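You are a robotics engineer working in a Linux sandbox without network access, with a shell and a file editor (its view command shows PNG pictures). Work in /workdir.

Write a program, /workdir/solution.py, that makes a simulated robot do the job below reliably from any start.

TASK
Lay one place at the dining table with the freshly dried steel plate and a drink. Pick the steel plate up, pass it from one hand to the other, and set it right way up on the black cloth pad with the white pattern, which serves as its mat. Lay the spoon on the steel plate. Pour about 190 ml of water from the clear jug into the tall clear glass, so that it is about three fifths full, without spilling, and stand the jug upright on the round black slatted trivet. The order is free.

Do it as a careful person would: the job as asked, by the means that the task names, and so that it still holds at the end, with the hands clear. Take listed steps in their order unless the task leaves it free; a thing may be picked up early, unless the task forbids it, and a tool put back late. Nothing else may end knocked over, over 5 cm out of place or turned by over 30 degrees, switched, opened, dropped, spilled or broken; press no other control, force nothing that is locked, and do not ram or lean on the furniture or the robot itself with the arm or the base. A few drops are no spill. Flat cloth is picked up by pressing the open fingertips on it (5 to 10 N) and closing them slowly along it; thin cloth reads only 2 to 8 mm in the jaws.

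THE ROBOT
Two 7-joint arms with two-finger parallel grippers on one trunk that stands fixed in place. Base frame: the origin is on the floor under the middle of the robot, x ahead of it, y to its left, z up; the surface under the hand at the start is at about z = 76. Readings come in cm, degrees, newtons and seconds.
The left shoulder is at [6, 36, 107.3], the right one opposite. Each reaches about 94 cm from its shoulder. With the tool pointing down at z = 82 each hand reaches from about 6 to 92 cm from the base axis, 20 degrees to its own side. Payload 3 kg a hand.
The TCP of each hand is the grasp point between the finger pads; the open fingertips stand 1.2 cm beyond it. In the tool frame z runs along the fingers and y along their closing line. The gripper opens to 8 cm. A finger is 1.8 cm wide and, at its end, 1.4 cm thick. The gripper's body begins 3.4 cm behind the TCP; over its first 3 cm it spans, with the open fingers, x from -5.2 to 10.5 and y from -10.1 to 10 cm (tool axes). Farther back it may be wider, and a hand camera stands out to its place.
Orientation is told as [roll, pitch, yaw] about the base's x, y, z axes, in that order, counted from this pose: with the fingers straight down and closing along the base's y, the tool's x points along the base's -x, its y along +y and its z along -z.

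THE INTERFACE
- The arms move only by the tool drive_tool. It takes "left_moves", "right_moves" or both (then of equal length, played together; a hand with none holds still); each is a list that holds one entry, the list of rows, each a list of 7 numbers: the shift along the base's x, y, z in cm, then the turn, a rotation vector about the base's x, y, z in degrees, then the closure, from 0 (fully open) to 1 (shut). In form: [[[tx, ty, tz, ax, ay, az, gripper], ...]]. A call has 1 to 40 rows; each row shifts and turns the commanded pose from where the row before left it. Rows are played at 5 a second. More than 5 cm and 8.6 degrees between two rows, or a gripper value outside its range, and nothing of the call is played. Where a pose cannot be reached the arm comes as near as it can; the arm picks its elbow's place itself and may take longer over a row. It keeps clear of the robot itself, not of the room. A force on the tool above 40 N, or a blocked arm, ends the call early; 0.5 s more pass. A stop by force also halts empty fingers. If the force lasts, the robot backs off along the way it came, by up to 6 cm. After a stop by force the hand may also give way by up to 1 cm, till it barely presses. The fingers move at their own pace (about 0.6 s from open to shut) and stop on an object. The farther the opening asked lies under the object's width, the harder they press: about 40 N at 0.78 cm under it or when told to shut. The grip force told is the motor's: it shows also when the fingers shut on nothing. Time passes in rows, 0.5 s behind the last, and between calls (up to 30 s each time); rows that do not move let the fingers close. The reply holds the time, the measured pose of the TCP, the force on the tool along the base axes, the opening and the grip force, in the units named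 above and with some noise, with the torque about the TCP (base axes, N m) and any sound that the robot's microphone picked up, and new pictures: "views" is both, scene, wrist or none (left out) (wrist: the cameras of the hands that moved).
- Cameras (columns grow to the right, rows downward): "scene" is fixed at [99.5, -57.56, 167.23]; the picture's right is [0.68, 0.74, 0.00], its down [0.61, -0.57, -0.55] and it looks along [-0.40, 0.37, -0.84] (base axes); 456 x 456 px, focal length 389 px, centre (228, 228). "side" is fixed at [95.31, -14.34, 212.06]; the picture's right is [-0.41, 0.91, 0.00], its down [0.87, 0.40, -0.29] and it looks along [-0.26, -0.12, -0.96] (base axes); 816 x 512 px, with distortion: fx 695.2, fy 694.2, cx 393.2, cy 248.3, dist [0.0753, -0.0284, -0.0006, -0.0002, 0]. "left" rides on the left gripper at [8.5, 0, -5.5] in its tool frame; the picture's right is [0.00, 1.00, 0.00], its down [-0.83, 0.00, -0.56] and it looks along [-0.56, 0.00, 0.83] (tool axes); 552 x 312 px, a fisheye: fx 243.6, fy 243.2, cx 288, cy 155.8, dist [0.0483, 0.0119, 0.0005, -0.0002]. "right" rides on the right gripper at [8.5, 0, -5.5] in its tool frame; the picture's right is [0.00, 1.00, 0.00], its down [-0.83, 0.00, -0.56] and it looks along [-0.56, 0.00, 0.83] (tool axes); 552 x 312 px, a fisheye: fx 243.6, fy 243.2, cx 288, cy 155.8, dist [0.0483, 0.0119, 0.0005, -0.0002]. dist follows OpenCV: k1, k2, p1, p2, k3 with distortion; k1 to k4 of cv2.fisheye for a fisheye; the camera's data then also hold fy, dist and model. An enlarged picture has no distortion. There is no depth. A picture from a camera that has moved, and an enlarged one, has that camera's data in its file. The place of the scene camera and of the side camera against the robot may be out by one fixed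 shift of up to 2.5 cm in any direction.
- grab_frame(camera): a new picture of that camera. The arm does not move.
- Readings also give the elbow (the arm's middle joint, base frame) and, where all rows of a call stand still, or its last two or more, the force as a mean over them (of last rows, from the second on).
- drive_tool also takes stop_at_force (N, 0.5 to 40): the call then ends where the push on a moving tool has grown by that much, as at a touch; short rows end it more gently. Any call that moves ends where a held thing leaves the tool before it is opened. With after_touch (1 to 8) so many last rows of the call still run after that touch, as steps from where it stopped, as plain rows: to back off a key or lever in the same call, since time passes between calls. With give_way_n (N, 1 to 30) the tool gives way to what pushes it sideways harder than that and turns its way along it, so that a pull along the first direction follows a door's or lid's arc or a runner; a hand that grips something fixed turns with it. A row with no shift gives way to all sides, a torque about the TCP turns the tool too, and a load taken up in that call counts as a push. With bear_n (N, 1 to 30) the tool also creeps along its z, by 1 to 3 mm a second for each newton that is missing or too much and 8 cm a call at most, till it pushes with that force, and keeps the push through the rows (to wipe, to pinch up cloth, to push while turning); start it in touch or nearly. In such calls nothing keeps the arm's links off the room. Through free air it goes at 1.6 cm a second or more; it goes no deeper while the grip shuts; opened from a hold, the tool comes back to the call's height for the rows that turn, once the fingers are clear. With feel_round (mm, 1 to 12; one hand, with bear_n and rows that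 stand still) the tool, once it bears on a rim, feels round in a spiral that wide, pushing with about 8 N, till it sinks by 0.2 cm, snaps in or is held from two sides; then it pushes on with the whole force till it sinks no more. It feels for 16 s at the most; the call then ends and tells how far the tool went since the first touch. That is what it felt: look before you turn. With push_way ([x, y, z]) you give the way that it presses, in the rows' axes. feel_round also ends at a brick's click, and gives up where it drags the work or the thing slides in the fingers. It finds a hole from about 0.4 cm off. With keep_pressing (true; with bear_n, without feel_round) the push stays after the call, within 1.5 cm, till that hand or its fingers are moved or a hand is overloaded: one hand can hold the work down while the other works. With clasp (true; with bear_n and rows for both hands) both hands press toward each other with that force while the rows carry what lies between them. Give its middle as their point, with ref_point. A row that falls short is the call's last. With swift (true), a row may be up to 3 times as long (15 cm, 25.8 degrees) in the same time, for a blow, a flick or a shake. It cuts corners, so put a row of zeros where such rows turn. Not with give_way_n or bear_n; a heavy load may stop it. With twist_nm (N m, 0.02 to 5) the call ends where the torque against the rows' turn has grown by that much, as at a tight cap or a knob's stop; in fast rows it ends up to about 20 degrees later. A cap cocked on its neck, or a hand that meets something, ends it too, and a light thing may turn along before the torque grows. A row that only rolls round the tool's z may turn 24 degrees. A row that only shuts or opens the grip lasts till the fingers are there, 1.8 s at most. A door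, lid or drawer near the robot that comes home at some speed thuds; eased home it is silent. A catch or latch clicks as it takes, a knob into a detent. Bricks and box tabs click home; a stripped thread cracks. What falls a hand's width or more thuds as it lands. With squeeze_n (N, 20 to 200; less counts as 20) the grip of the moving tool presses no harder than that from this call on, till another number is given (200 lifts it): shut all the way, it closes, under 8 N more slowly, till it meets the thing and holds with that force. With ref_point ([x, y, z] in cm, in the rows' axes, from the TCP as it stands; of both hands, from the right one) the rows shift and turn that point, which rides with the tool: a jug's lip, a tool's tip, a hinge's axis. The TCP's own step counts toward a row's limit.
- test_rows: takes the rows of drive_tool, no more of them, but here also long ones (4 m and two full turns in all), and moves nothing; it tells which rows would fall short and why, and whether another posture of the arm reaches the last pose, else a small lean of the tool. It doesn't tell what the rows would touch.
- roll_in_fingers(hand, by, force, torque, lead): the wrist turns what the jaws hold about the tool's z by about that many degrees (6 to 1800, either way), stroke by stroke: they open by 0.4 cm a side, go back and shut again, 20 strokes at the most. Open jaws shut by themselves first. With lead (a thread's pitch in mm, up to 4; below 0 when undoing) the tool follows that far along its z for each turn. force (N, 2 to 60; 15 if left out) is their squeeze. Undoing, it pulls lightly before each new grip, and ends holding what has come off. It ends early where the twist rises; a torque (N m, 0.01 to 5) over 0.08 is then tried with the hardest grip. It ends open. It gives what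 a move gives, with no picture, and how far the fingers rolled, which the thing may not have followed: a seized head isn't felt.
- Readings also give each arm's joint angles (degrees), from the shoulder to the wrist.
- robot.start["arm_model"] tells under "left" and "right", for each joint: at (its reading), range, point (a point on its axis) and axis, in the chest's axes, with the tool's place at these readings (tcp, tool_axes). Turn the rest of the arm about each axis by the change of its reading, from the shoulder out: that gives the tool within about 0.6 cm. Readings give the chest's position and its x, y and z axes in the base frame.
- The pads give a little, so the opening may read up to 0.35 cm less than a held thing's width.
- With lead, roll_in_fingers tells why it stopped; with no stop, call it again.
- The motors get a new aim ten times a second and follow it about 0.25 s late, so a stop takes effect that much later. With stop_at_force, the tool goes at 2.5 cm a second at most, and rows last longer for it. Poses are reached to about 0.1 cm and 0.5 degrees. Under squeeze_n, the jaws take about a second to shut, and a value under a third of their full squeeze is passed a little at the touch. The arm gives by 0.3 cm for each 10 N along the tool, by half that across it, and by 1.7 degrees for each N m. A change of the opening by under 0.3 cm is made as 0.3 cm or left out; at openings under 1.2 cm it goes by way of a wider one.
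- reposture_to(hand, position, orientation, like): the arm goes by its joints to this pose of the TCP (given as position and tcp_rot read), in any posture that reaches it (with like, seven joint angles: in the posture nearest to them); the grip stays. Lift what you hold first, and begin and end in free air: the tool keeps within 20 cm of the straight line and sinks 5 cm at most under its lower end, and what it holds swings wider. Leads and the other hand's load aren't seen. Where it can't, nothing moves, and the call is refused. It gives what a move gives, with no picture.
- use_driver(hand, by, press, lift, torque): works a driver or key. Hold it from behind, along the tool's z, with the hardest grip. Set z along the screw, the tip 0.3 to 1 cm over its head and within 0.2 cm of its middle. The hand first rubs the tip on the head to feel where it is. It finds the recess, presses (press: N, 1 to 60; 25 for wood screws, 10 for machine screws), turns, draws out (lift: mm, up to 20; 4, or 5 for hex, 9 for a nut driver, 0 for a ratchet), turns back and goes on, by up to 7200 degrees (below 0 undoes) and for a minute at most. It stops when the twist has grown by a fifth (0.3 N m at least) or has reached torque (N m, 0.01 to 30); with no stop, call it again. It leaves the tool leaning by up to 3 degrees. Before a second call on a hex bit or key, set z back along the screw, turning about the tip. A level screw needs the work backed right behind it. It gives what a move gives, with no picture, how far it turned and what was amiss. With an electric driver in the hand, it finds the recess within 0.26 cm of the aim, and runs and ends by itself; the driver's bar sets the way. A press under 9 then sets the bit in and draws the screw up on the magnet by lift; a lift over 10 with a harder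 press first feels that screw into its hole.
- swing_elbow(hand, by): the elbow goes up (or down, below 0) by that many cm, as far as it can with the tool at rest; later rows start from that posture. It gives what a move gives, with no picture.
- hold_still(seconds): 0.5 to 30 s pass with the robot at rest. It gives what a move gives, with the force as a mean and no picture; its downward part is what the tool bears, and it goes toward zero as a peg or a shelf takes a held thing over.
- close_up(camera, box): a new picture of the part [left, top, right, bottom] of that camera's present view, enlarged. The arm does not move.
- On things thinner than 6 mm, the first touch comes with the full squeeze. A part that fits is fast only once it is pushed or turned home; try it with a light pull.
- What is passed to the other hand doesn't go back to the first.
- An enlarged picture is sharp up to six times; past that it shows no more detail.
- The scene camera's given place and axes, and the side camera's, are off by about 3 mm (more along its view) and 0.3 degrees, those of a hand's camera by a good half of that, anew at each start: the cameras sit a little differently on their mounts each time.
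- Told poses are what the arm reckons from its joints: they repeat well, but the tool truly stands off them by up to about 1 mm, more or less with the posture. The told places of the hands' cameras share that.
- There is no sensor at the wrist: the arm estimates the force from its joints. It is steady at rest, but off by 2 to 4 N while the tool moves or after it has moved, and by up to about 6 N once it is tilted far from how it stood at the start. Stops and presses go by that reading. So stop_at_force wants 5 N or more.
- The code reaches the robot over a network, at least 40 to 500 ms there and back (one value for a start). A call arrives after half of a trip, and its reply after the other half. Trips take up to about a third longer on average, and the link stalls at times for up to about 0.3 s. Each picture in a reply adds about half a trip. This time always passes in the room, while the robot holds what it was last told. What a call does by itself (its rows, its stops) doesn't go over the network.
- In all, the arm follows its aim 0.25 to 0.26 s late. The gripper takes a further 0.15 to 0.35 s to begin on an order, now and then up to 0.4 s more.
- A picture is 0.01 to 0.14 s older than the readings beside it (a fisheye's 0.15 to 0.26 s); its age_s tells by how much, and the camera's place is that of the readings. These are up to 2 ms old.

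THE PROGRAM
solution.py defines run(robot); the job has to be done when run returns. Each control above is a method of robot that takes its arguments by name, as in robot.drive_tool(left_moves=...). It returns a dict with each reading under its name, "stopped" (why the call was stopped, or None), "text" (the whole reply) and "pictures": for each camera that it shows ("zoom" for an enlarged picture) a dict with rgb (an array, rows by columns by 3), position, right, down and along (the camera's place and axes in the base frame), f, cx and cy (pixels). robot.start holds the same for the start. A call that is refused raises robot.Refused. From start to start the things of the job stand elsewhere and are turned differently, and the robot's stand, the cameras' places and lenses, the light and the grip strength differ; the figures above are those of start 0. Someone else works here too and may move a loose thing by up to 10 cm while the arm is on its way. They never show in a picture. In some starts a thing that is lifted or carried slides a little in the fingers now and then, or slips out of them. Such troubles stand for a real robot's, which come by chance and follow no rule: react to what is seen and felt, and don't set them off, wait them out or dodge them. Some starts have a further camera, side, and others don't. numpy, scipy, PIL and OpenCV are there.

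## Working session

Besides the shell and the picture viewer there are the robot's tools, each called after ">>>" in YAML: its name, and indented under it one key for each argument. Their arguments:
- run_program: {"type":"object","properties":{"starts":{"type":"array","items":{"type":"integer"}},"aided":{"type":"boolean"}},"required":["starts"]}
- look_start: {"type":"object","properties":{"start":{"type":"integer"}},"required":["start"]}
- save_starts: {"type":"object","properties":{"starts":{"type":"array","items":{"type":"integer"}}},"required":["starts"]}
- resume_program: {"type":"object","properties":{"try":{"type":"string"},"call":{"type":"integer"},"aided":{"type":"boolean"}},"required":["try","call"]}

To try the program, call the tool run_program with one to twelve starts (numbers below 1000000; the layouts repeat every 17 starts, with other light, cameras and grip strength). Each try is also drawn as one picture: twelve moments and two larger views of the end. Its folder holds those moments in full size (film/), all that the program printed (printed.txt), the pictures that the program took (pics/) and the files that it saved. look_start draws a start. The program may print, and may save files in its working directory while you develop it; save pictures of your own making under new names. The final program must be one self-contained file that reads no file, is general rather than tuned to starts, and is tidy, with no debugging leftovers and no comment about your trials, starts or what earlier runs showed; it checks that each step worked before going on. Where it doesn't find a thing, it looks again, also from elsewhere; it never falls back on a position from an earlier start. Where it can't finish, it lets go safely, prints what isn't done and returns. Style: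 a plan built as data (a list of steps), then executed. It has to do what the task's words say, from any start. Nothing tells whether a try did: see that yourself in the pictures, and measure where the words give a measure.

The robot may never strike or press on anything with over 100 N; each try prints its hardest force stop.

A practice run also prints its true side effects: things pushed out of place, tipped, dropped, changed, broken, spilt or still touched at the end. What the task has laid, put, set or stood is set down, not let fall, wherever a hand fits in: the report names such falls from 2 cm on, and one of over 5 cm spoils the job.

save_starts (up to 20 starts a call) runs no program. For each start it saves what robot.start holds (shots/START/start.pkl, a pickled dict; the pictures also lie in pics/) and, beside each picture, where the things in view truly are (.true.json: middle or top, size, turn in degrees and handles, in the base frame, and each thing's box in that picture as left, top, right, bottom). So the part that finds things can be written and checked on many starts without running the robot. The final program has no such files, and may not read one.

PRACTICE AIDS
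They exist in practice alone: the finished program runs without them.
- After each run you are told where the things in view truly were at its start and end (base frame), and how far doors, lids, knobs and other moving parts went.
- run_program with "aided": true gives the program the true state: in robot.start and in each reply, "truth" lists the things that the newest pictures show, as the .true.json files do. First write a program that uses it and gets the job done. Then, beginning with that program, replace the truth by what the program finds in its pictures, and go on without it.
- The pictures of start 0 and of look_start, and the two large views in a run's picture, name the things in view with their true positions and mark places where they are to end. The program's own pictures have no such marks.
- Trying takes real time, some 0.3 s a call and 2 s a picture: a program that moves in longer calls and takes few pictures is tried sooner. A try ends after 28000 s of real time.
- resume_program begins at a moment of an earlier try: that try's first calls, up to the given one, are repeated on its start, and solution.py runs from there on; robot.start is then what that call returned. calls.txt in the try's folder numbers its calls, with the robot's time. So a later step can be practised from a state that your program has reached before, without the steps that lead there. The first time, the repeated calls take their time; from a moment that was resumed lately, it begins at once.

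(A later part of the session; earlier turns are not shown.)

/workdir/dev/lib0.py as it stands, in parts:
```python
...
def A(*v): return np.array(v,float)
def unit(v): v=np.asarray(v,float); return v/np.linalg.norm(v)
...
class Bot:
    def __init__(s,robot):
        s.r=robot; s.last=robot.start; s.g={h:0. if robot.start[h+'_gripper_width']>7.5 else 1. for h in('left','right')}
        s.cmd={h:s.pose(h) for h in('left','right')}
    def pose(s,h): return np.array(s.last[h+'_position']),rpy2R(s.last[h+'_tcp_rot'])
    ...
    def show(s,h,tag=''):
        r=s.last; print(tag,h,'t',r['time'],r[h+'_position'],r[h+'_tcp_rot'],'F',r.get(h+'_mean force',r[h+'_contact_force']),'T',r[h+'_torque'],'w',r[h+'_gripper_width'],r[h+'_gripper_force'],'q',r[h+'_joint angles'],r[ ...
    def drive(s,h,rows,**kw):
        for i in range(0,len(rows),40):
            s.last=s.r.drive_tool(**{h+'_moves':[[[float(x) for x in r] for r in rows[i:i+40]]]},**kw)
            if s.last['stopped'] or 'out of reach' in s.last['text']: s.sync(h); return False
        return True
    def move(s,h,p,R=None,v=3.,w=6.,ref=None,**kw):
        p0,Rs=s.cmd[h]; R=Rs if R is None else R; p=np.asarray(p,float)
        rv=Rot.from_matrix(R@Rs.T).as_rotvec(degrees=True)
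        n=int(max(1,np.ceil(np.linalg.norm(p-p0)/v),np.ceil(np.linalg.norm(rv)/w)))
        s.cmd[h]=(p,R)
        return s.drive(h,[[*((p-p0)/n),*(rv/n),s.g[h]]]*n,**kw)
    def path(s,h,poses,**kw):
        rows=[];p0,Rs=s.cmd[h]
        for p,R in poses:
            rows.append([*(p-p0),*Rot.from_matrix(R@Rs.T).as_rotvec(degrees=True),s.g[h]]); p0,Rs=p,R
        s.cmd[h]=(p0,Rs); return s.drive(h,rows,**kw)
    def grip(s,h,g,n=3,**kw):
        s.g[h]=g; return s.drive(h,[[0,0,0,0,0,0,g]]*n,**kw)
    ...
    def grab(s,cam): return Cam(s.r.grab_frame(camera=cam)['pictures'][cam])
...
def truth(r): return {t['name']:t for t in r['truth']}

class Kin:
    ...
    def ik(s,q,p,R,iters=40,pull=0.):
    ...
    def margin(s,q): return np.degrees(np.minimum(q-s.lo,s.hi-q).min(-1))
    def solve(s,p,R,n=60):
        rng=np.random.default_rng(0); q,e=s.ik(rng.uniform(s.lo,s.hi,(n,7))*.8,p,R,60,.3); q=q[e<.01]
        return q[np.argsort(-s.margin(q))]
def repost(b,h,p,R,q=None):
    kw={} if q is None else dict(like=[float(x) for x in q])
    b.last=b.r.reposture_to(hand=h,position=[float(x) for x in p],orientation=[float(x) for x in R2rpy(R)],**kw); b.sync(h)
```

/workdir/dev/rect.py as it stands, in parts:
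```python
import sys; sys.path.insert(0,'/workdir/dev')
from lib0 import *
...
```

View /tmp/v/a.png

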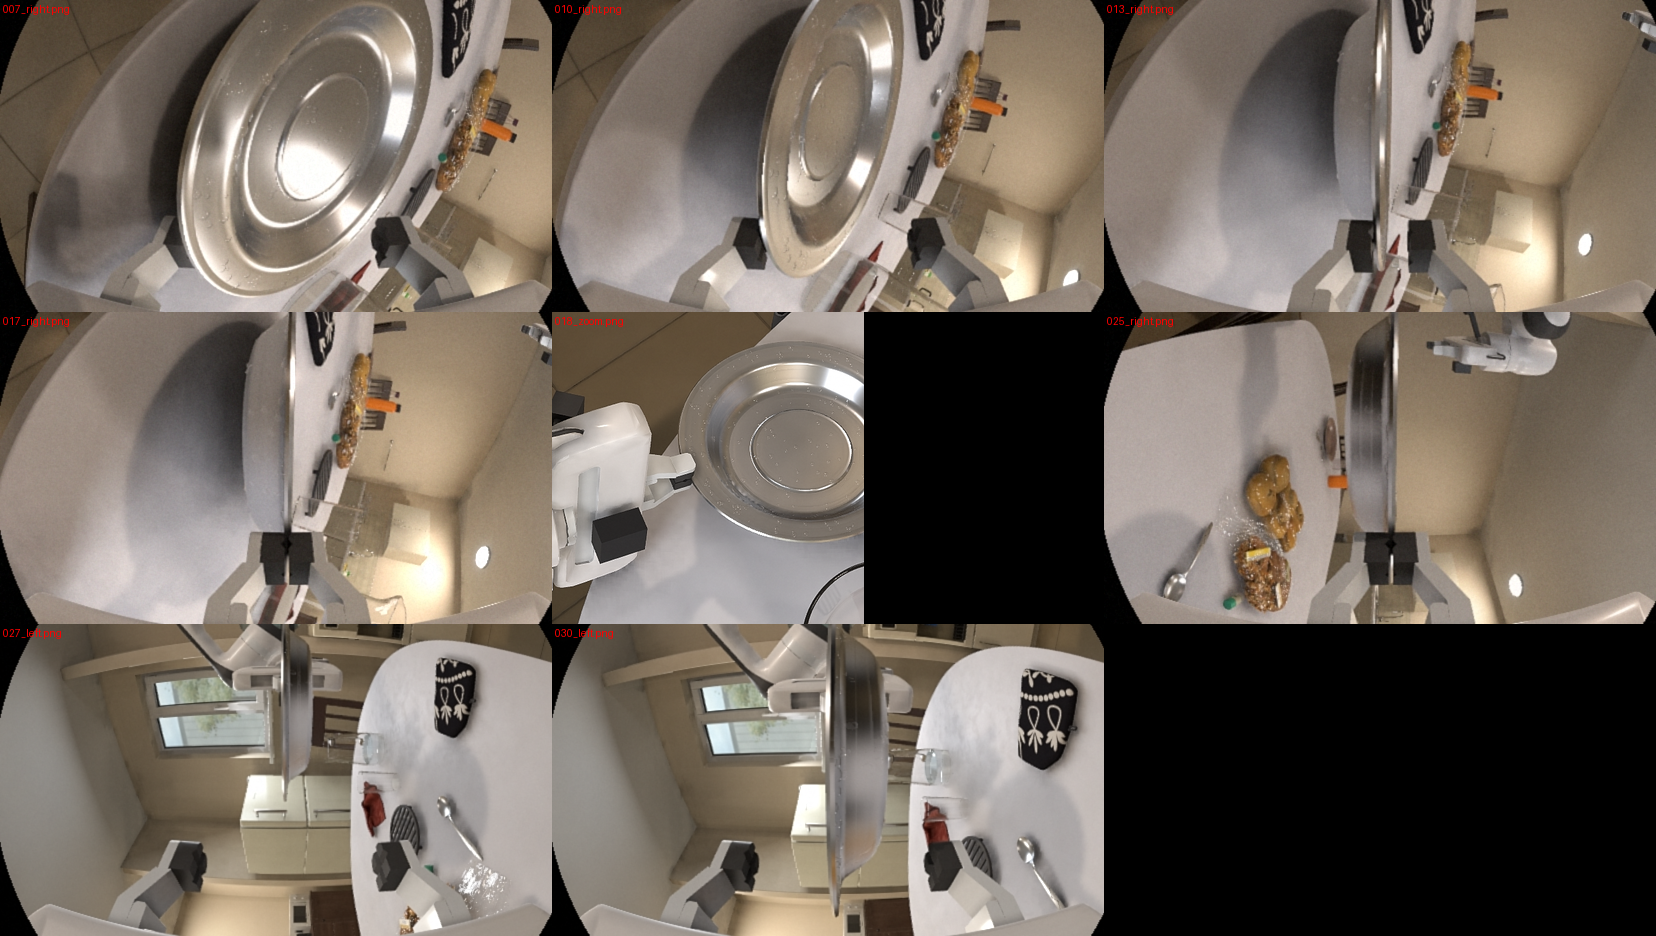

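```bash
cd /workdir; cat > solution.py <<'E'
import sys,os; sys.path.insert(0,'/workdir/dev')
from lib0 import *
Z=A(0,0,1)
def scoop(C,d,beta,a,w,flip,off=0,ins=.6):
    be,ar=np.radians(beta),np.radians(a)
    E=C+d*(-6.9+18.4*np.cos(be)-2.5*np.sin(be)+off)+Z*(18.4*np.sin(be)+2.5*np.cos(be))
    z=-d*np.sin(ar)-Z*np.cos(ar); n=Z*np.sin(ar)-d*np.cos(ar)
    return E+ins*z+n*w/2, np.c_[np.cross(flip*n,z),flip*n,z]
def run(robot):
    b=Bot(robot); T=truth(robot.start); K={h:Kin(robot.start,h) for h in('left','right')}
    n=int(os.getcwd().split('start')[-1])//17
    def plate(h,tag):
        r=b.r.grab_frame(camera='scene'); t=truth(r)['steel plate']; p,R=b.pose(h); be=np.radians(t['tilt'])
        E=A(*t['centre'])+11.5*(d*np.cos(be)+Z*np.sin(be))+1.15*(Z*np.cos(be)-d*np.sin(be)); e=R.T@(E-p)
        print(tag,t['centre'],t['tilt'],'edge z %.2f above pad %.2f'%(e[2],e[1]*flip+b.last[h+'_gripper_width']/2),'w',b.last[h+'_gripper_width'],b.last[h+'_contact_force'],b.last['stopped']); return t
    def wpath(h,keys):
        rows=[];p0,Rs=b.cmd[h]
        for p,R,w in keys:
            g=float(np.clip(1-w/8,0,1)); rows.append([*(p-p0),*Rot.from_matrix(R@Rs.T).as_rotvec(degrees=True),g]); p0,Rs=p,R
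        b.cmd[h]=(p0,Rs); b.g[h]=g; b.drive(h,rows)
    C=A(*T['steel plate']['centre'][:2],76); d=unit([-.2,-1,0]); h='right'
    best=None
    for flip in(1,-1):
        q=K[h].solve(*scoop(C,d,22,68,0,flip))
        if len(q) and (best is None or K[h].margin(q[0])>best[0]): best=(K[h].margin(q[0]),flip,q[0])
    _,flip,q=best
    p,R=scoop(C,d,0,41,8,flip,1.5)
    repost(b,h,p+Z*25,R,np.degrees(K[h].ik(q,p+Z*25,R,60,.2)[0][0])); b.move(h,p+Z*5,R); b.move(h,p,R,v=1,stop_at_force=8)
    b.move(h,*scoop(C,d,0,41,8,flip,0),v=.5); plate(h,'in')
    keys={0:[(2,44,8,.6),(4,48,8,.6),(4,48,8,.6),(8,58,8,.6),(8,58,8,.6),(12,70,8,.6),(12,70,8,1.6),(12,70,8,2.6),(20,68,2,2.6)],
          1:[(2,42,8,1.2),(4,43,8,1.8),(6,46,8,2.2),(8,52,8,2.4),(12,64,8,2.4),(16,66,5,2.4),(20,66,2,2.4)]}[n]
    k0=A(0,41,8,.6)
    for k in keys:
        k=A(*k); wpath(h,[(*scoop(C,d,x[0],x[1],x[2],flip,0,x[3]),x[2]) for x in np.linspace(k0,k,6)[1:]])
        if (k==k0).all(): robot.hold_still(seconds=6)
        k0=k; plate(h,str(k))
    b.grab(h)
    b.g[h]=1; b.move(h,*scoop(C,d,20,k[1],.2,flip,0,k[3]),v=.25); b.grip(h,1); plate(h,'shut'); b.grab(h)
    b.move(h,b.cmd[h][0]+Z*5,v=1);plate(h,'lift'); b.move(h,b.cmd[h][0]-Z*5,v=1)
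    k0=A(20,k[1],1.5,k[3])
    for kk in [(16,66,5,k[3]),(12,64,8,k[3]),(8,55,8,k[3]),(4,44,8,1.8),(0,41,8,.6)]:
        kk=A(*kk); wpath(h,[(*scoop(C,d,x[0],x[1],x[2],flip,0,x[3]),x[2]) for x in np.linspace(k0,kk,8)]); k0=kk; plate(h,str(kk))
E
```

```text
(no output)
```

>>> run_program:
  starts: [0,17]
  aided: true

```text
start 0: the program ran to its end; ended at 58 s after 43 calls; force stops 0; side effects: none; picture: runs/009_start0/film.png
truly, at the start (base frame, cm): steel plate middle [53.5, -45.0, 77.4], turned -175.0 degrees; pot holder middle [48.5, -17.9, 76.9]; spoon middle [70.0, -2.0, 76.8], turned -90.0 degrees; water jug middle [78.0, -52.4, 86.5], turned -90.0 degrees; tall glass middle [80.4, -32.2, 82.3], turned -107.0 degrees; trivet middle [88.6, -17.2, 76.9], turned -178.0 degrees
truly, at the end (base frame, cm): steel plate middle [54.3, -41.0, 77.4], turned -176.0 degrees; pot holder middle [48.5, -17.9, 76.9]; spoon middle [70.0, -2.0, 76.8], turned -90.0 degrees; water jug middle [78.0, -52.4, 86.5], turned -90.0 degrees; tall glass middle [80.4, -32.2, 82.3], turned -107.0 degrees; trivet middle [88.6, -17.2, 76.9], turned -178.0 degrees
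in [53.6, -44.9, 77.4] 0 edge z -0.63 above pad 0.06 w 8.01 [0.9, 2.1, -0.1] None
[ 2.  44.   8.   0.6] [53.6, -44.6, 77.5] 1 edge z -0.19 above pad 0.03 w 8.01 [-0.3, 1.9, -0.3] None
[ 4.  48.   8.   0.6] [53.7, -44.3, 77.7] 3 edge z -0.03 above pad 0.09 w 8.01 [-2.2, 0.9, -0.7] None
[ 4.  48.   8.   0.6] [53.7, -44.3, 77.7] 3 edge z -0.03 above pad 0.10 w 8.01 [-2.0, 1.1, -0.6] None
[ 8.  58.   8.   0.6] [53.8, -43.8, 78.1] 6 edge z 0.33 above pad 0.01 w 8.01 [-0.9, 1.9, 1.2] None
[ 8.  58.   8.   0.6] [53.8, -43.8, 78.1] 6 edge z 0.35 above pad 0.01 w 8.01 [-0.9, 1.8, 1.2] None
[12.  70.   8.   0.6] [53.8, -43.4, 78.7] 11 edge z 0.46 above pad 0.17 w 8.01 [-1.4, 0.3, -0.5] None
[12.  70.   8.   1.6] [54.1, -42.4, 78.5] 10 edge z 0.53 above pad 0.18 w 8.01 [-1.0, 0.3, -0.1] None
[12.  70.   8.   2.6] [54.3, -41.4, 78.4] 8 edge z 0.58 above pad -0.00 w 8.01 [-0.4, 1.3, -1.0] None
[20.  68.   2.   2.6] [54.4, -40.9, 79.3] 16 edge z 0.55 above pad 0.20 w 2.03 [-1.9, 0.2, 0.8] None
shut [54.4, -40.9, 79.3] 16 edge z 0.50 above pad 0.17 w 0.16 [-2.7, -0.6, 2.4] None
lift [54.3, -41.2, 83.6] 19 edge z 0.47 above pad -0.02 w 0.16 [0.0, 0.9, -1.5] None
[16.  66.   5.   2.6] [54.4, -41.0, 78.7] 11 edge z 0.77 above pad 0.04 w 5.02 [-0.8, 2.1, 1.2] None
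[12.  64.   8.   2.6] [54.3, -41.0, 77.4] 0 edge z 1.81 above pad -1.95 w 7.96 [-1.5, 1.4, 0.0] None
[ 8.  55.   8.   2.6] [54.3, -41.0, 77.4] 0 edge z 1.71 above pad 0.04 w 7.96 [0.9, 1.2, -0.7] None
[ 4.  44.   8.   1.8] [54.3, -41.0, 77.4] 0 edge z 1.77 above pad 1.95 w 7.96 [0.6, 0.7, 2.7] None
[ 0.  41.   8.   0.6] [54.3, -41.0, 77.4] 0 edge z 1.92 above pad 3.12 w 7.96 [-0.5, 1.4, 0.7] None

start 17: the program ran to its end; ended at 38 s after 37 calls; force stops 0; side effects: none; picture: runs/009_start17/film.png
truly, at the start (base frame, cm): steel plate middle [53.5, -45.0, 77.4], turned -175.0 degrees; pot holder middle [48.5, -17.9, 76.9]; spoon middle [70.0, -2.0, 76.8], turned -90.0 degrees; water jug middle [78.0, -52.4, 86.5], turned -90.0 degrees; tall glass middle [80.4, -32.2, 82.3], turned -107.0 degrees; trivet middle [88.6, -17.2, 76.9], turned -178.0 degrees
truly, at the end (base frame, cm): steel plate middle [54.2, -41.6, 77.4], turned -177.0 degrees; pot holder middle [48.5, -17.9, 76.9]; spoon middle [70.0, -2.0, 76.8], turned -90.0 degrees; water jug middle [78.0, -52.4, 86.5], turned -90.0 degrees; tall glass middle [80.4, -32.2, 82.3], turned -107.0 degrees; trivet middle [88.6, -17.2, 76.9], turned -178.0 degrees
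in [53.5, -45.0, 77.4] 0 edge z -0.64 above pad -0.03 w 8.01 [-2.7, -1.0, 0.2] None
[ 2.  42.   8.   1.2] [53.6, -44.5, 77.4] 1 edge z -0.60 above pad -0.04 w 8.01 [-1.8, -0.2, -1.0] None
[ 4.  43.   8.   1.8] [53.8, -43.9, 77.4] 1 edge z -0.43 above pad -0.07 w 8.01 [-0.3, 0.2, -1.5] None
[ 6.  46.   8.   2.2] [53.9, -43.4, 77.6] 2 edge z -0.42 above pad -0.03 w 8.01 [0.2, -0.2, -3.3] None
[ 8.  52.   8.   2.4] [54.0, -42.9, 77.8] 3 edge z -0.17 above pad -0.14 w 8.01 [-0.4, 0.0, -2.8] None
[12.  64.   8.   2.4] [54.2, -42.3, 78.4] 9 edge z -0.10 above pad 0.05 w 8.01 [0.5, -0.8, -2.9] None
[16.  66.   5.   2.4] [54.3, -41.9, 78.9] 12 edge z 0.07 above pad -0.15 w 4.95 [-1.1, -0.3, -3.5] None
[20.  66.   2.   2.4] [54.3, -41.6, 79.3] 16 edge z 0.04 above pad -0.08 w 2.01 [-1.1, -0.1, -2.2] None
shut [54.3, -41.6, 79.3] 16 edge z 0.06 above pad -0.08 w 0.18 [0.9, -1.3, 0.5] None
lift [54.2, -41.8, 83.7] 19 edge z 0.13 above pad -0.04 w 0.18 [0.2, 0.2, -2.5] None
[16.  66.   5.   2.4] [54.3, -41.7, 78.8] 12 edge z 0.21 above pad -0.05 w 5.04 [0.9, -0.9, -2.8] None
[12.  64.   8.   2.4] [54.3, -41.6, 78.2] 7 edge z 0.75 above pad -0.14 w 7.98 [-0.5, 0.8, -4.6] None
[ 8.  55.   8.   2.4] [54.2, -41.6, 77.4] 0 edge z 1.42 above pad -0.39 w 7.98 [-2.0, 1.6, -1.1] None
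[ 4.  44.   8.   1.8] [54.2, -41.6, 77.4] 0 edge z 1.35 above pad 1.45 w 7.98 [0.9, 0.4, -0.7] None
[ 0.  41.   8.   0.6] [54.2, -41.6, 77.4] 0 edge z 1.60 above pad 2.60 w 7.98 [-0.2, 0.6, 0.0] None
```

```bash
cd /workdir; cat > solution.py <<'E'
import sys,os; sys.path.insert(0,'/workdir/dev')
from lib0 import *
Z=A(0,0,1)
def scoop(C,d,beta,a,w,flip,off=0,ins=.6):
    be,ar=np.radians(beta),np.radians(a)
    E=C+d*(-6.9+18.4*np.cos(be)-2.5*np.sin(be)+off)+Z*(18.4*np.sin(be)+2.5*np.cos(be))
    z=-d*np.sin(ar)-Z*np.cos(ar); n=Z*np.sin(ar)-d*np.cos(ar)
    return E+ins*z+n*w/2, np.c_[np.cross(flip*n,z),flip*n,z]
def run(robot):
    b=Bot(robot); T=truth(robot.start); K={h:Kin(robot.start,h) for h in('left','right')}
    n=int(os.getcwd().split('start')[-1])//17
    def plate(h,tag,sg=1):
        r=b.r.grab_frame(camera='scene'); t=truth(r)['steel plate']; p,R=b.pose(h); be=sg*np.radians(t['tilt'])
        E=A(*t['centre'])+11.5*(d*np.cos(be)+Z*np.sin(be))+1.15*(Z*np.cos(be)-d*np.sin(be)); e=R.T@(E-p)
        print(tag,t['centre'],t['tilt'],'edge z %.2f above pad %.2f'%(e[2],e[1]*flip+b.last[h+'_gripper_width']/2),'w',b.last[h+'_gripper_width'],b.last[h+'_gripper_force'],b.last[h+'_contact_force'],b.last['stopped']); return t
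    C=A(*T['steel plate']['centre'][:2],76); d=unit([-.2,-1,0]); h='right'
    def pick(h,pose):
        best=None
        for flip in(1,-1):
            q=K[h].solve(*pose(flip))
            if len(q) and (best is None or K[h].margin(q[0])>best[0]): best=(K[h].margin(q[0]),flip,q[0])
        return best[1:]
    flip,q=pick(h,lambda f:scoop(C,d,22,68,0,f))
    a0,w0,i0=[(30,2.0,.7),(18,2.8,.7),(5,3.4,.7)][n]
    p,R=scoop(C,d,0,a0,w0,flip,0,i0); b.g[h]=.25
    repost(b,h,p+Z*25,R,np.degrees(K[h].ik(q,p+Z*25,R,60,.2)[0][0])); b.move(h,p+Z*5,R); b.move(h,p+Z*.6,R,v=1,stop_at_force=8); b.move(h,p,R,v=.3,stop_at_force=8); plate(h,'at')
    b.grip(h,1,1,squeeze_n=20); plate(h,'pinch'); b.grab(h)
    k0=A(0,a0,w0,i0)
    for k in [(4,a0+6,w0*.75,i0),(10,46,.9,.9),(16,56,.5,1),(22,62,.2,1)]:
        k=A(*k); b.path(h,[scoop(C,d,x[0],x[1],x[2],flip,0,x[3]) for x in np.linspace(k0,k,7)[1:]]); k0=k; plate(h,str(k))
    b.grab(h); b.grip(h,1,2,squeeze_n=200)
    b.move(h,b.cmd[h][0]+Z*10,v=1.5);plate(h,'lift')
    b.move("left",A(45,35,120)); H=A(48,-3,108); d=A(0,-1,0)
    pr,Rr=scoop(H,d,0,84,0,flip); b.move(h,pr,Rr,v=2,w=4); t=plate(h,'offer')
    h='left'; H2=A(*t['centre'])-Z*1.35; d=-d
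    flip,q=pick(h,lambda f:scoop(H2,d,0,84,0,f))
    p,R=scoop(H2,d,0,84,0,flip,ins=1.2)
    repost(b,h,p+A(0,12,0),R,np.degrees(q)); b.move(h,p,R,v=1.5); b.grip(h,1); plate(h,'take')
    b.grip('right',1,2,squeeze_n=20); b.show('right')
    for i in range(4): b.move('right',b.cmd['right'][0]+A(0,-.3,0),v=.1); b.show('right')
    b.grip('right',.3); b.move('right',pr+A(0,-12,0)); plate(h,'has')
    C=A(*T['pot holder']['centre'][:2],77.2); d=unit([-.2,1,0])
    p,R=scoop(C,d,18,66,0,flip,ins=1.2); b.move(h,p+Z*10,R,v=2,w=4); b.move(h,p,R,v=.7); plate(h,'touch')
    b.grip(h,1,2,squeeze_n=20)
    k0=A(18,66,.2,1.2)
    for k in [(13,62,.5,1.2),(8,56,.8,1.2),(4,49,1.2,1.2),(0,43,1.7,1.2)][:4-n%2]:
        k=A(*k); b.path(h,[scoop(C,d,x[0],x[1],x[2],flip,0,x[3]) for x in np.linspace(k0,k,7)[1:]]); k0=k; plate(h,str(k))
    b.grip(h,.45); plate(h,'open'); p,R=b.cmd[h]; b.move(h,p-R[:,2]*5,v=1); plate(h,'away')
E
```

```text
(no output)
```

>>> run_program:
  starts: [0,17,34]
  aided: true

```text
start 0: the program ran to its end; ended at 72 s after 51 calls; force stops 1, the hardest at 40 N; side effects: none; picture: runs/010_start0/film.png
truly, at the start (base frame, cm): steel plate middle [53.5, -45.0, 77.4], turned -175.0 degrees; pot holder middle [48.5, -17.9, 76.9]; spoon middle [70.0, -2.0, 76.8], turned -90.0 degrees; water jug middle [78.0, -52.4, 86.5], turned -90.0 degrees; tall glass middle [80.4, -32.2, 82.3], turned -107.0 degrees; trivet middle [88.6, -17.2, 76.9], turned -178.0 degrees
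truly, at the end (base frame, cm): steel plate middle [48.6, -18.1, 79.2], turned -155.0 degrees; pot holder middle [48.5, -17.9, 76.9]; spoon middle [70.0, -2.0, 76.8], turned -90.0 degrees; water jug middle [78.0, -52.4, 86.5], turned -90.0 degrees; tall glass middle [80.4, -32.2, 82.3], turned -107.0 degrees; trivet middle [88.6, -17.2, 76.9], turned -178.0 degrees; lid middle [84.9, -2.6, 77.1], turned -44.0 degrees; toothpick tube middle [86.3, -1.1, 77.1], turned -44.0 degrees
 edge z 0.05 above pad -0.05 w 1.56 18.2 [0.1, 1.8, 3.5] None
[ 4.  36.   1.5  0.7] [53.8, -44.2, 77.6] 2 edge z 0.18 above pad -0.00 w 1.2 17.4 [-0.5, -0.2, 2.7] None
[10.  46.   0.9  0.9] [54.0, -43.5, 78.2] 7 edge z 0.42 above pad -0.07 w 0.57 17.3 [0.7, 1.6, 0.3] None
[16.  56.   0.5  1. ] [54.2, -43.1, 79.0] 13 edge z 0.37 above pad -0.03 w 0.34 19.0 [-1.5, -1.3, 0.4] None
[22.  62.   0.2  1. ] [54.3, -42.6, 79.7] 20 edge z 0.32 above pad 0.14 w 0.21 19.6 [-0.4, 0.4, 0.7] None
lift [54.1, -43.0, 89.0] 23 edge z 0.32 above pad -0.02 w 0.18 39.9 [0.2, 0.6, -1.5] None
offer [48.1, -2.1, 108.9] 2 edge z 0.37 above pad 0.15 w 0.18 40.6 [-0.8, -1.0, 1.0] None
take [48.1, -2.1, 109.0] 1 edge z -1.19 above pad 0.44 w 0.21 40.2 [1.6, 3.5, 1.0] None
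 right t 40.0 [47.96, -13.94, 110.41] [84.5, -0.3, -0.2] F [-1.37, -0.35, -0.74] T [-0.23, -0.02, 0.02] w 0.21 20.8 q [5.7, -9.9, -2.2, 144.9, 88.4, 83.3, -45.1]  
 right t 41.5 [47.92, -14.1, 110.39] [84.6, -0.3, -0.2] F [-0.7, 3.8, -0.8] T [-0.26, -0.02, -0.01] w 0.21 20.9 q [5.5, -10.0, -2.4, 145.0, 88.3, 83.4, -45.1]  
 right t 42.9 [47.91, -14.28, 110.4] [84.6, -0.3, -0.1] F [-1.9, 8.3, -0.5] T [-0.22, -0.13, -0.03] w 0.21 21.0 q [5.4, -10.0, -2.5, 145.0, 88.0, 83.7, -45.1]  
 right t 44.3 [47.87, -14.45, 110.34] [84.6, -0.3, -0.1] F [-0.9, 11.8, -1.1] T [-0.28, -0.01, -0.12] w 0.21 20.0 q [5.3, -10.0, -2.7, 145.1, 87.8, 83.9, -45.2]  
 right t 45.8 [47.81, -14.6, 110.38] [84.6, -0.3, -0.1] F [-1.8, 14.0, -1.1] T [-0.27, 0.0, -0.08] w 0.21 20.2 q [5.2, -10.1, -2.8, 145.1, 87.6, 84.1, -45.2]  
has [48.1, -2.1, 108.8] 1 edge z -1.20 above pad 0.27 w 0.21 40.1 [0.3, 3.4, 0.0] None
touch [48.6, -18.6, 80.5] 18 edge z -1.22 above pad 0.03 w 0.21 40.1 [0.4, 2.7, 1.0] None
[13.  62.   0.5  1.2] [48.6, -18.4, 79.9] 13 edge z -1.11 above pad -0.17 w 0.42 20.6 [-0.3, 1.5, 3.6] None
[ 8.  56.   0.8  1.2] [48.5, -18.1, 79.5] 8 edge z -1.17 above pad -0.17 w 0.78 20.8 [-0.2, 1.3, 6.0] None
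[ 4.  49.   1.2  1.2] [48.5, -18.1, 79.2] 3 edge z -0.94 above pad -0.28 w 1.2 21.9 [-0.7, 1.7, 10.2] None
[ 0.  43.   1.7  1.2] [48.6, -18.1, 79.2] 2 edge z -0.85 above pad -0.14 w 1.35 17.7 [-0.1, 2.5, 1.8] stopped in row 5 (left hand): the force on the tool passed its limit at 40 N (the readings are from after the stop); the commanded pose is now the measured one
open [48.6, -18.1, 79.2] 1 edge z -0.85 above pad 1.34 w 4.45 0.0 [1.1, 1.2, 2.0] None
away [48.6, -18.1, 79.2] 1 edge z 4.15 above pad 1.39 w 4.45 0.0 [0.2, -0.2, -1.3] None

start 17: the program crashed; ended at 14 s after 13 calls; force stops 0; side effects: none; picture: runs/010_start17/film.png
truly, at the start (base frame, cm): steel plate middle [53.5, -45.0, 77.4], turned -175.0 degrees; pot holder middle [48.5, -17.9, 76.9]; spoon middle [70.0, -2.0, 76.8], turned -90.0 degrees; water jug middle [78.0, -52.4, 86.5], turned -90.0 degrees; tall glass middle [80.4, -32.2, 82.3], turned -107.0 degrees; trivet middle [88.6, -17.2, 76.9], turned -178.0 degrees
truly, at the end (base frame, cm): steel plate middle [54.3, -43.8, 77.4], turned -178.0 degrees; pot holder middle [48.5, -17.9, 76.9]; spoon middle [70.0, -2.0, 76.8], turned -90.0 degrees; water jug middle [78.0, -52.4, 86.5], turned -90.0 degrees; tall glass middle [80.4, -32.2, 82.3], turned -107.0 degrees; trivet middle [88.6, -17.2, 76.9], turned -178.0 degrees
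at [53.5, -45.0, 77.4] 0 edge z -0.49 above pad 1.49 w 6.0 0.0 [-1.7, -0.3, -0.1] stopped in row 2 (right hand): the force on the tool changed by as much as was asked; the commanded pose now lies on the row's line, as far along as the tool got
pinch [53.8, -45.0, 77.4] 0 edge z -0.43 above pad -0.23 w 2.58 19.4 [-1.4, 0.2, 1.1] None
[ 4.  24.   2.1  0.7] [54.0, -45.1, 77.7] 3 edge z -0.47 above pad -0.19 w 2.22 18.9 [2.1, 2.6, -2.1] None
[10.  46.   0.9  0.9] [54.3, -43.8, 77.4] 0 edge z 1.53 above pad -1.47 w 0.36 0.1 [1.0, 0.2, -0.8] stopped in row 5 (right hand): the held thing left the tool; the commanded pose is now the measured one
Traceback (most recent call last):
  File "solution.py", line 30, in run
    k=A(*k); b.path(h,[scoop(C,d,x[0],x[1],x[2],flip,0,x[3]) for x in np.linspace(k0,k,7)[1:]]); k0=k; plate(h,str(k))
             ~~~~~~^^^^^^^^^^^^^^^^^^^^^^^^^^^^^^^^^^^^^^^^^^^^^^^^^^^^^^^^^^^^^^^^^^^^^^^^^^^^
  File "/workdir/dev/lib0.py", line 79, in path
    s.cmd[h]=(p0,Rs); return s.drive(h,rows,**kw)
                             ~~~~~~~^^^^^^^^^^^^^
  File "/workdir/dev/lib0.py", line 66, in drive
    s.last=s.r.drive_tool(**{h+'_moves':[[[float(x) for x in r] for r in rows[i:i+40]]]},**kw)
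           ~~~~~~~~~~~~~~^^^^^^^^^^^^^^^^^^^^^^^^^^^^^^^^^^^^^^^^^^^^^^^^^^^^^^^^^^^^^^^^^^^^^
Refused: row 1 steps farther than a row can; nothing moved

start 34: the program crashed; ended at 13 s after 13 calls; force stops 0; side effects: steel plate is still touched; picture: runs/010_start34/film.png
truly, at the start (base frame, cm): steel plate middle [53.5, -45.0, 77.4], turned -175.0 degrees; pot holder middle [48.5, -17.9, 76.9]; spoon middle [70.0, -2.0, 76.8], turned -90.0 degrees; water jug middle [78.0, -52.4, 86.5], turned -90.0 degrees; tall glass middle [80.4, -32.2, 82.3], turned -107.0 degrees; trivet middle [88.6, -17.2, 76.9], turned -178.0 degrees
truly, at the end (base frame, cm): steel plate middle [53.8, -46.3, 78.5], turned -178.0 degrees; pot holder middle [48.5, -17.9, 76.9]; spoon middle [70.0, -2.0, 76.8], turned -90.0 degrees; water jug middle [78.0, -52.4, 86.5], turned -90.0 degrees; tall glass middle [80.4, -32.2, 82.3], turned -107.0 degrees; trivet middle [88.6, -17.2, 76.9], turned -178.0 degrees
at [53.5, -45.0, 77.4] 0 edge z -0.77 above pad 1.36 w 6.0 0.0 [-1.5, 0.1, 2.6] None
pinch [53.5, -45.7, 77.4] 0 edge z -0.73 above pad -0.98 w 2.8 16.6 [-3.0, 0.7, 4.0] None
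[ 4.   11.    2.55  0.7 ] [53.8, -46.0, 77.9] 5 edge z -1.14 above pad -1.22 w 2.0 17.2 [-1.1, 0.5, 2.7] None
[10.  46.   0.9  0.9] [53.8, -46.3, 78.5] 9 edge z -1.99 above pad -1.41 w 0.66 20.2 [0.2, -0.3, 2.6] stopped in row 4 (right hand): the held thing left the tool; the commanded pose is now the measured one
Traceback (most recent call last):
  File "solution.py", line 30, in run
    k=A(*k); b.path(h,[scoop(C,d,x[0],x[1],x[2],flip,0,x[3]) for x in np.linspace(k0,k,7)[1:]]); k0=k; plate(h,str(k))
             ~~~~~~^^^^^^^^^^^^^^^^^^^^^^^^^^^^^^^^^^^^^^^^^^^^^^^^^^^^^^^^^^^^^^^^^^^^^^^^^^^^
  File "/workdir/dev/lib0.py", line 79, in path
    s.cmd[h]=(p0,Rs); return s.drive(h,rows,**kw)
                             ~~~~~~~^^^^^^^^^^^^^
  File "/workdir/dev/lib0.py", line 66, in drive
    s.last=s.r.drive_tool(**{h+'_moves':[[[float(x) for x in r] for r in rows[i:i+40]]]},**kw)
           ~~~~~~~~~~~~~~^^^^^^^^^^^^^^^^^^^^^^^^^^^^^^^^^^^^^^^^^^^^^^^^^^^^^^^^^^^^^^^^^^^^^
Refused: row 1 steps farther than a row can; nothing moved
```

```bash
cd /workdir
cat > solution.py <<'E'
import sys,os; sys.path.insert(0,'/workdir/dev')
from lib0 import *
Z=A(0,0,1)
def scoop(C,d,beta,a,w,flip,off=0,ins=.6):
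    be,ar=np.radians(beta),np.radians(a)
    E=C+d*(-6.9+18.4*np.cos(be)-2.5*np.sin(be)+off)+Z*(18.4*np.sin(be)+2.5*np.cos(be))
    z=-d*np.sin(ar)-Z*np.cos(ar); n=Z*np.sin(ar)-d*np.cos(ar)
    return E+ins*z+n*w/2, np.c_[np.cross(flip*n,z),flip*n,z]
def run(robot):
    b=Bot(robot); T=truth(robot.start); K={h:Kin(robot.start,h) for h in('left','right')}
    n=int(os.getcwd().split('start')[-1])//17
    def plate(h,tag,sg=1):
        r=b.r.grab_frame(camera='scene'); t=truth(r)['steel plate']; p,R=b.pose(h); be=sg*np.radians(t['tilt'])
        E=A(*t['centre'])+11.5*(d*np.cos(be)+Z*np.sin(be))+1.15*(Z*np.cos(be)-d*np.sin(be)); e=R.T@(E-p)
        print(tag,t['centre'],t['tilt'],'rel %.0f'%(90-t['tilt']-np.degrees(np.arccos(-R[2,2]))),'edge z %.2f above pad %.2f'%(e[2],e[1]*flip+b.last[h+'_gripper_width']/2),'w',b.last[h+'_gripper_width'],b.last[h+'_gripper_force'],b.last[h+'_contact_force'],(b.last['stopped'] or '')[30:60]); return t
    C=A(*T['steel plate']['centre'][:2],76); d=unit([-.2,-1,0]); h='right'
    def pick(h,pose):
        best=None
        for flip in(1,-1):
            q=K[h].solve(*pose(flip))
            if len(q) and (best is None or K[h].margin(q[0])>best[0]): best=(K[h].margin(q[0]),flip,q[0])
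        return best[1:]
    flip,q=pick(h,lambda f:scoop(C,d,22,68,0,f))
    a0,w0,i0=8,2.2,1.0
    p,R=scoop(C,d,0,a0,w0,flip,0,i0); b.g[h]=.2
    repost(b,h,p+Z*25,R,np.degrees(K[h].ik(q,p+Z*25,R,60,.2)[0][0])); b.move(h,p+Z*5,R); b.move(h,p+Z*1,R,v=1,stop_at_force=8); b.move(h,p-Z*.5,R,v=.15,stop_at_force=6); plate(h,'at'); print(p,b.pose(h)[0])
    b.move(h,b.pose(h)[0]+Z*.15,R)
    b.grip(h,1,1,squeeze_n=20); plate(h,'pinch'); b.grab(h)
    k0=A(0,a0,w0,i0)
    keys=[[(4,15,1.2,1.2),(9,28,-.5,1.6),(14,30,-1.5,1.8),(25,30,-1.5,1.8),(40,30,-1.5,1.8)],
          [(5,12,2,1.0),(12,18,1.5,1.0),(22,28,1,1.0),(32,40,.5,1.0),(38,46,.2,1.0)],
          [(5,20,1.8,1.0),(10,35,1.2,1.0),(15,50,.6,1.0),(20,62,.2,1.0)]][n]
    for k in keys:
        k=A(*k)
        if not b.path(h,[scoop(C,d,x[0],x[1],x[2],flip,0,x[3]) for x in np.linspace(k0,k,8)[1:]]):
            plate(h,'  stop'); b.move(h,*scoop(C,d,k[0],k[1],k[2],flip,0,k[3]),v=.4,w=2)
        k0=k; plate(h,str(k))
    b.grab(h); b.grip(h,1,2,squeeze_n=200); plate(h,'firm')
    b.move(h,b.cmd[h][0]+Z*10,v=1.5);plate(h,'lift'); b.grab(h)
E
```

```text
(no output)
```

>>> run_program:
  starts: [0,17,34]
  aided: true

```text
start 0: the program ran to its end; ended at 29 s after 25 calls; force stops 0; side effects: steel plate is still touched; picture: runs/011_start0/film.png
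truly, at the start (base frame, cm): steel plate middle [53.5, -45.0, 77.4], turned -175.0 degrees; pot holder middle [48.5, -17.9, 76.9]; spoon middle [70.0, -2.0, 76.8], turned -90.0 degrees; water jug middle [78.0, -52.4, 86.5], turned -90.0 degrees; tall glass middle [80.4, -32.2, 82.3], turned -107.0 degrees; trivet middle [88.6, -17.2, 76.9], turned -178.0 degrees
truly, at the end (base frame, cm): steel plate middle [54.7, -42.0, 95.5], turned -178.0 degrees; pot holder middle [48.5, -17.9, 76.9]; spoon middle [70.0, -2.0, 76.8], turned -90.0 degrees; water jug middle [78.0, -52.4, 86.5], turned -90.0 degrees; tall glass middle [80.4, -32.2, 82.3], turned -107.0 degrees; trivet middle [88.6, -17.2, 76.9], turned -178.0 degrees
at [53.5, -45.0, 77.4] 0 rel 82 edge z -0.92 above pad 2.08 w 6.4 0.0 [0.2, 2.9, 1.2]  the force on the tool changed
[ 51.48558684 -55.07206581  77.66282234] [ 51.49 -55.06  77.8 ]
pinch [53.5, -46.1, 77.4] 0 rel 81 edge z -0.87 above pad -0.93 w 2.57 18.1 [-3.1, 2.5, 4.6] 
[ 4.  15.   1.2  1.2] [53.7, -46.5, 77.8] 3 rel 71 edge z -1.37 above pad -1.24 w 1.79 18.0 [0.6, 2.1, 3.4] 
[ 9.  28.  -0.5  1.6] [53.8, -46.7, 78.2] 7 rel 54 edge z -1.97 above pad -1.55 w 0.6 17.8 [-0.6, 1.4, 2.4] 
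[14.  30.  -1.5  1.8] [53.8, -46.7, 78.7] 11 rel 49 edge z -2.22 above pad -1.48 w 0.39 19.8 [0.7, 0.7, 0.1] 
[25.  30.  -1.5  1.8] [54.1, -45.1, 81.8] 12 rel 48 edge z -2.35 above pad -1.39 w 0.39 19.6 [-0.2, 1.5, -0.4] 
[40.  30.  -1.5  1.8] [54.7, -42.0, 85.5] 11 rel 49 edge z -2.21 above pad -1.53 w 0.39 20.2 [0.2, 0.6, -1.7] 
firm [54.7, -42.0, 85.5] 11 rel 49 edge z -2.18 above pad -1.54 w 0.36 39.4 [-0.1, 1.0, -1.3] 
lift [54.7, -42.0, 95.5] 11 rel 49 edge z -2.15 above pad -1.49 w 0.36 39.8 [0.9, 0.4, -2.4]

start 17: the program ran to its end; ended at 26 s after 25 calls; force stops 0; side effects: steel plate is still touched; picture: runs/011_start17/film.png
truly, at the start (base frame, cm): steel plate middle [53.5, -45.0, 77.4], turned -175.0 degrees; pot holder middle [48.5, -17.9, 76.9]; spoon middle [70.0, -2.0, 76.8], turned -90.0 degrees; water jug middle [78.0, -52.4, 86.5], turned -90.0 degrees; tall glass middle [80.4, -32.2, 82.3], turned -107.0 degrees; trivet middle [88.6, -17.2, 76.9], turned -178.0 degrees
truly, at the end (base frame, cm): steel plate middle [54.7, -41.8, 98.8], turned -177.0 degrees; pot holder middle [48.5, -17.9, 76.9]; spoon middle [70.0, -2.0, 76.8], turned -90.0 degrees; water jug middle [78.0, -52.4, 86.5], turned -90.0 degrees; tall glass middle [80.4, -32.2, 82.3], turned -107.0 degrees; trivet middle [88.6, -17.2, 76.9], turned -178.0 degrees
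at [53.5, -45.0, 77.4] 0 rel 82 edge z -0.84 above pad 2.00 w 6.39 0.0 [-1.7, 0.2, 1.3]  the force on the tool changed
[ 51.48558684 -55.07206581  77.66282234] [ 51.47 -55.    77.88]
pinch [53.4, -46.2, 77.4] 0 rel 81 edge z -0.84 above pad -1.09 w 2.61 18.4 [-1.8, 0.6, 1.9] 
[ 5. 12.  2.  1.] [53.7, -46.1, 77.9] 5 rel 72 edge z -1.11 above pad -1.19 w 1.98 16.4 [-0.1, 0.4, 0.5] 
[12.  18.   1.5  1. ] [53.7, -46.3, 79.0] 14 rel 57 edge z -1.99 above pad -1.61 w 0.84 16.7 [-0.2, -1.7, -0.6] 
[22. 28.  1.  1.] [53.9, -45.2, 81.9] 13 rel 49 edge z -2.22 above pad -1.69 w 0.42 18.6 [-0.8, -0.6, -5.6] 
[32.  40.   0.5  1. ] [54.4, -43.1, 86.5] 1 rel 49 edge z -2.31 above pad -1.66 w 0.42 18.4 [-0.2, -0.5, -3.6] 
[38.  46.   0.2  1. ] [54.6, -41.8, 88.8] 5 rel 39 edge z -3.54 above pad -0.01 w 0.42 18.2 [0.3, -2.0, -2.2] 
firm [54.7, -41.8, 88.7] 4 rel 40 edge z -3.34 above pad -0.28 w 0.39 40.7 [0.7, -2.2, -1.9] 
lift [54.6, -41.8, 98.8] 5 rel 39 edge z -3.56 above pad -0.08 w 0.39 39.8 [0.3, -0.2, -3.0]

start 34: the program ran to its end; ended at 23 s after 23 calls; force stops 0; side effects: steel plate is still touched; picture: runs/011_start34/film.png
truly, at the start (base frame, cm): steel plate middle [53.5, -45.0, 77.4], turned -175.0 degrees; pot holder middle [48.5, -17.9, 76.9]; spoon middle [70.0, -2.0, 76.8], turned -90.0 degrees; water jug middle [78.0, -52.4, 86.5], turned -90.0 degrees; tall glass middle [80.4, -32.2, 82.3], turned -107.0 degrees; trivet middle [88.6, -17.2, 76.9], turned -178.0 degrees
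truly, at the end (base frame, cm): steel plate middle [53.9, -45.4, 96.8], turned -178.0 degrees; pot holder middle [48.5, -17.9, 76.9]; spoon middle [70.0, -2.0, 76.8], turned -90.0 degrees; water jug middle [78.0, -52.4, 86.5], turned -90.0 degrees; tall glass middle [80.4, -32.2, 82.3], turned -107.0 degrees; trivet middle [88.6, -17.2, 76.9], turned -178.0 degrees
at [53.5, -45.0, 77.4] 0 rel 82 edge z -0.91 above pad 2.06 w 6.4 0.0 [-1.7, 0.0, 2.9]  the force on the tool changed
[ 51.48558684 -55.07206581  77.66282234] [ 51.43 -55.04  77.8 ]
pinch [53.4, -46.2, 77.4] 0 rel 81 edge z -0.92 above pad -1.03 w 2.59 17.7 [-1.2, 1.2, 4.7] 
[ 5.  20.   1.8  1. ] [53.8, -46.3, 78.0] 5 rel 64 edge z -1.55 above pad -1.50 w 1.3 15.1 [-0.2, 1.1, 3.3] 
[10.  35.   1.2  1. ] [53.9, -46.3, 79.6] 6 rel 49 edge z -2.22 above pad -1.62 w 0.38 23.6 [-2.2, 0.6, -0.3] 
[15.  50.   0.6  1. ] [53.9, -45.8, 83.5] 9 rel 31 edge z -4.30 above pad 1.36 w 0.38 23.8 [-1.0, 0.8, -0.2] 
[20.  62.   0.2  1. ] [54.0, -45.4, 86.8] 21 rel 7 edge z -5.38 above pad 6.14 w 0.38 23.6 [-1.8, -1.9, -2.0] 
firm [54.1, -45.4, 86.8] 21 rel 7 edge z -5.35 above pad 6.12 w 0.38 24.2 [-1.4, -1.8, -1.8] 
lift [53.9, -45.4, 96.8] 21 rel 7 edge z -5.37 above pad 6.10 w 0.38 23.7 [-0.2, -2.2, -1.7]
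```

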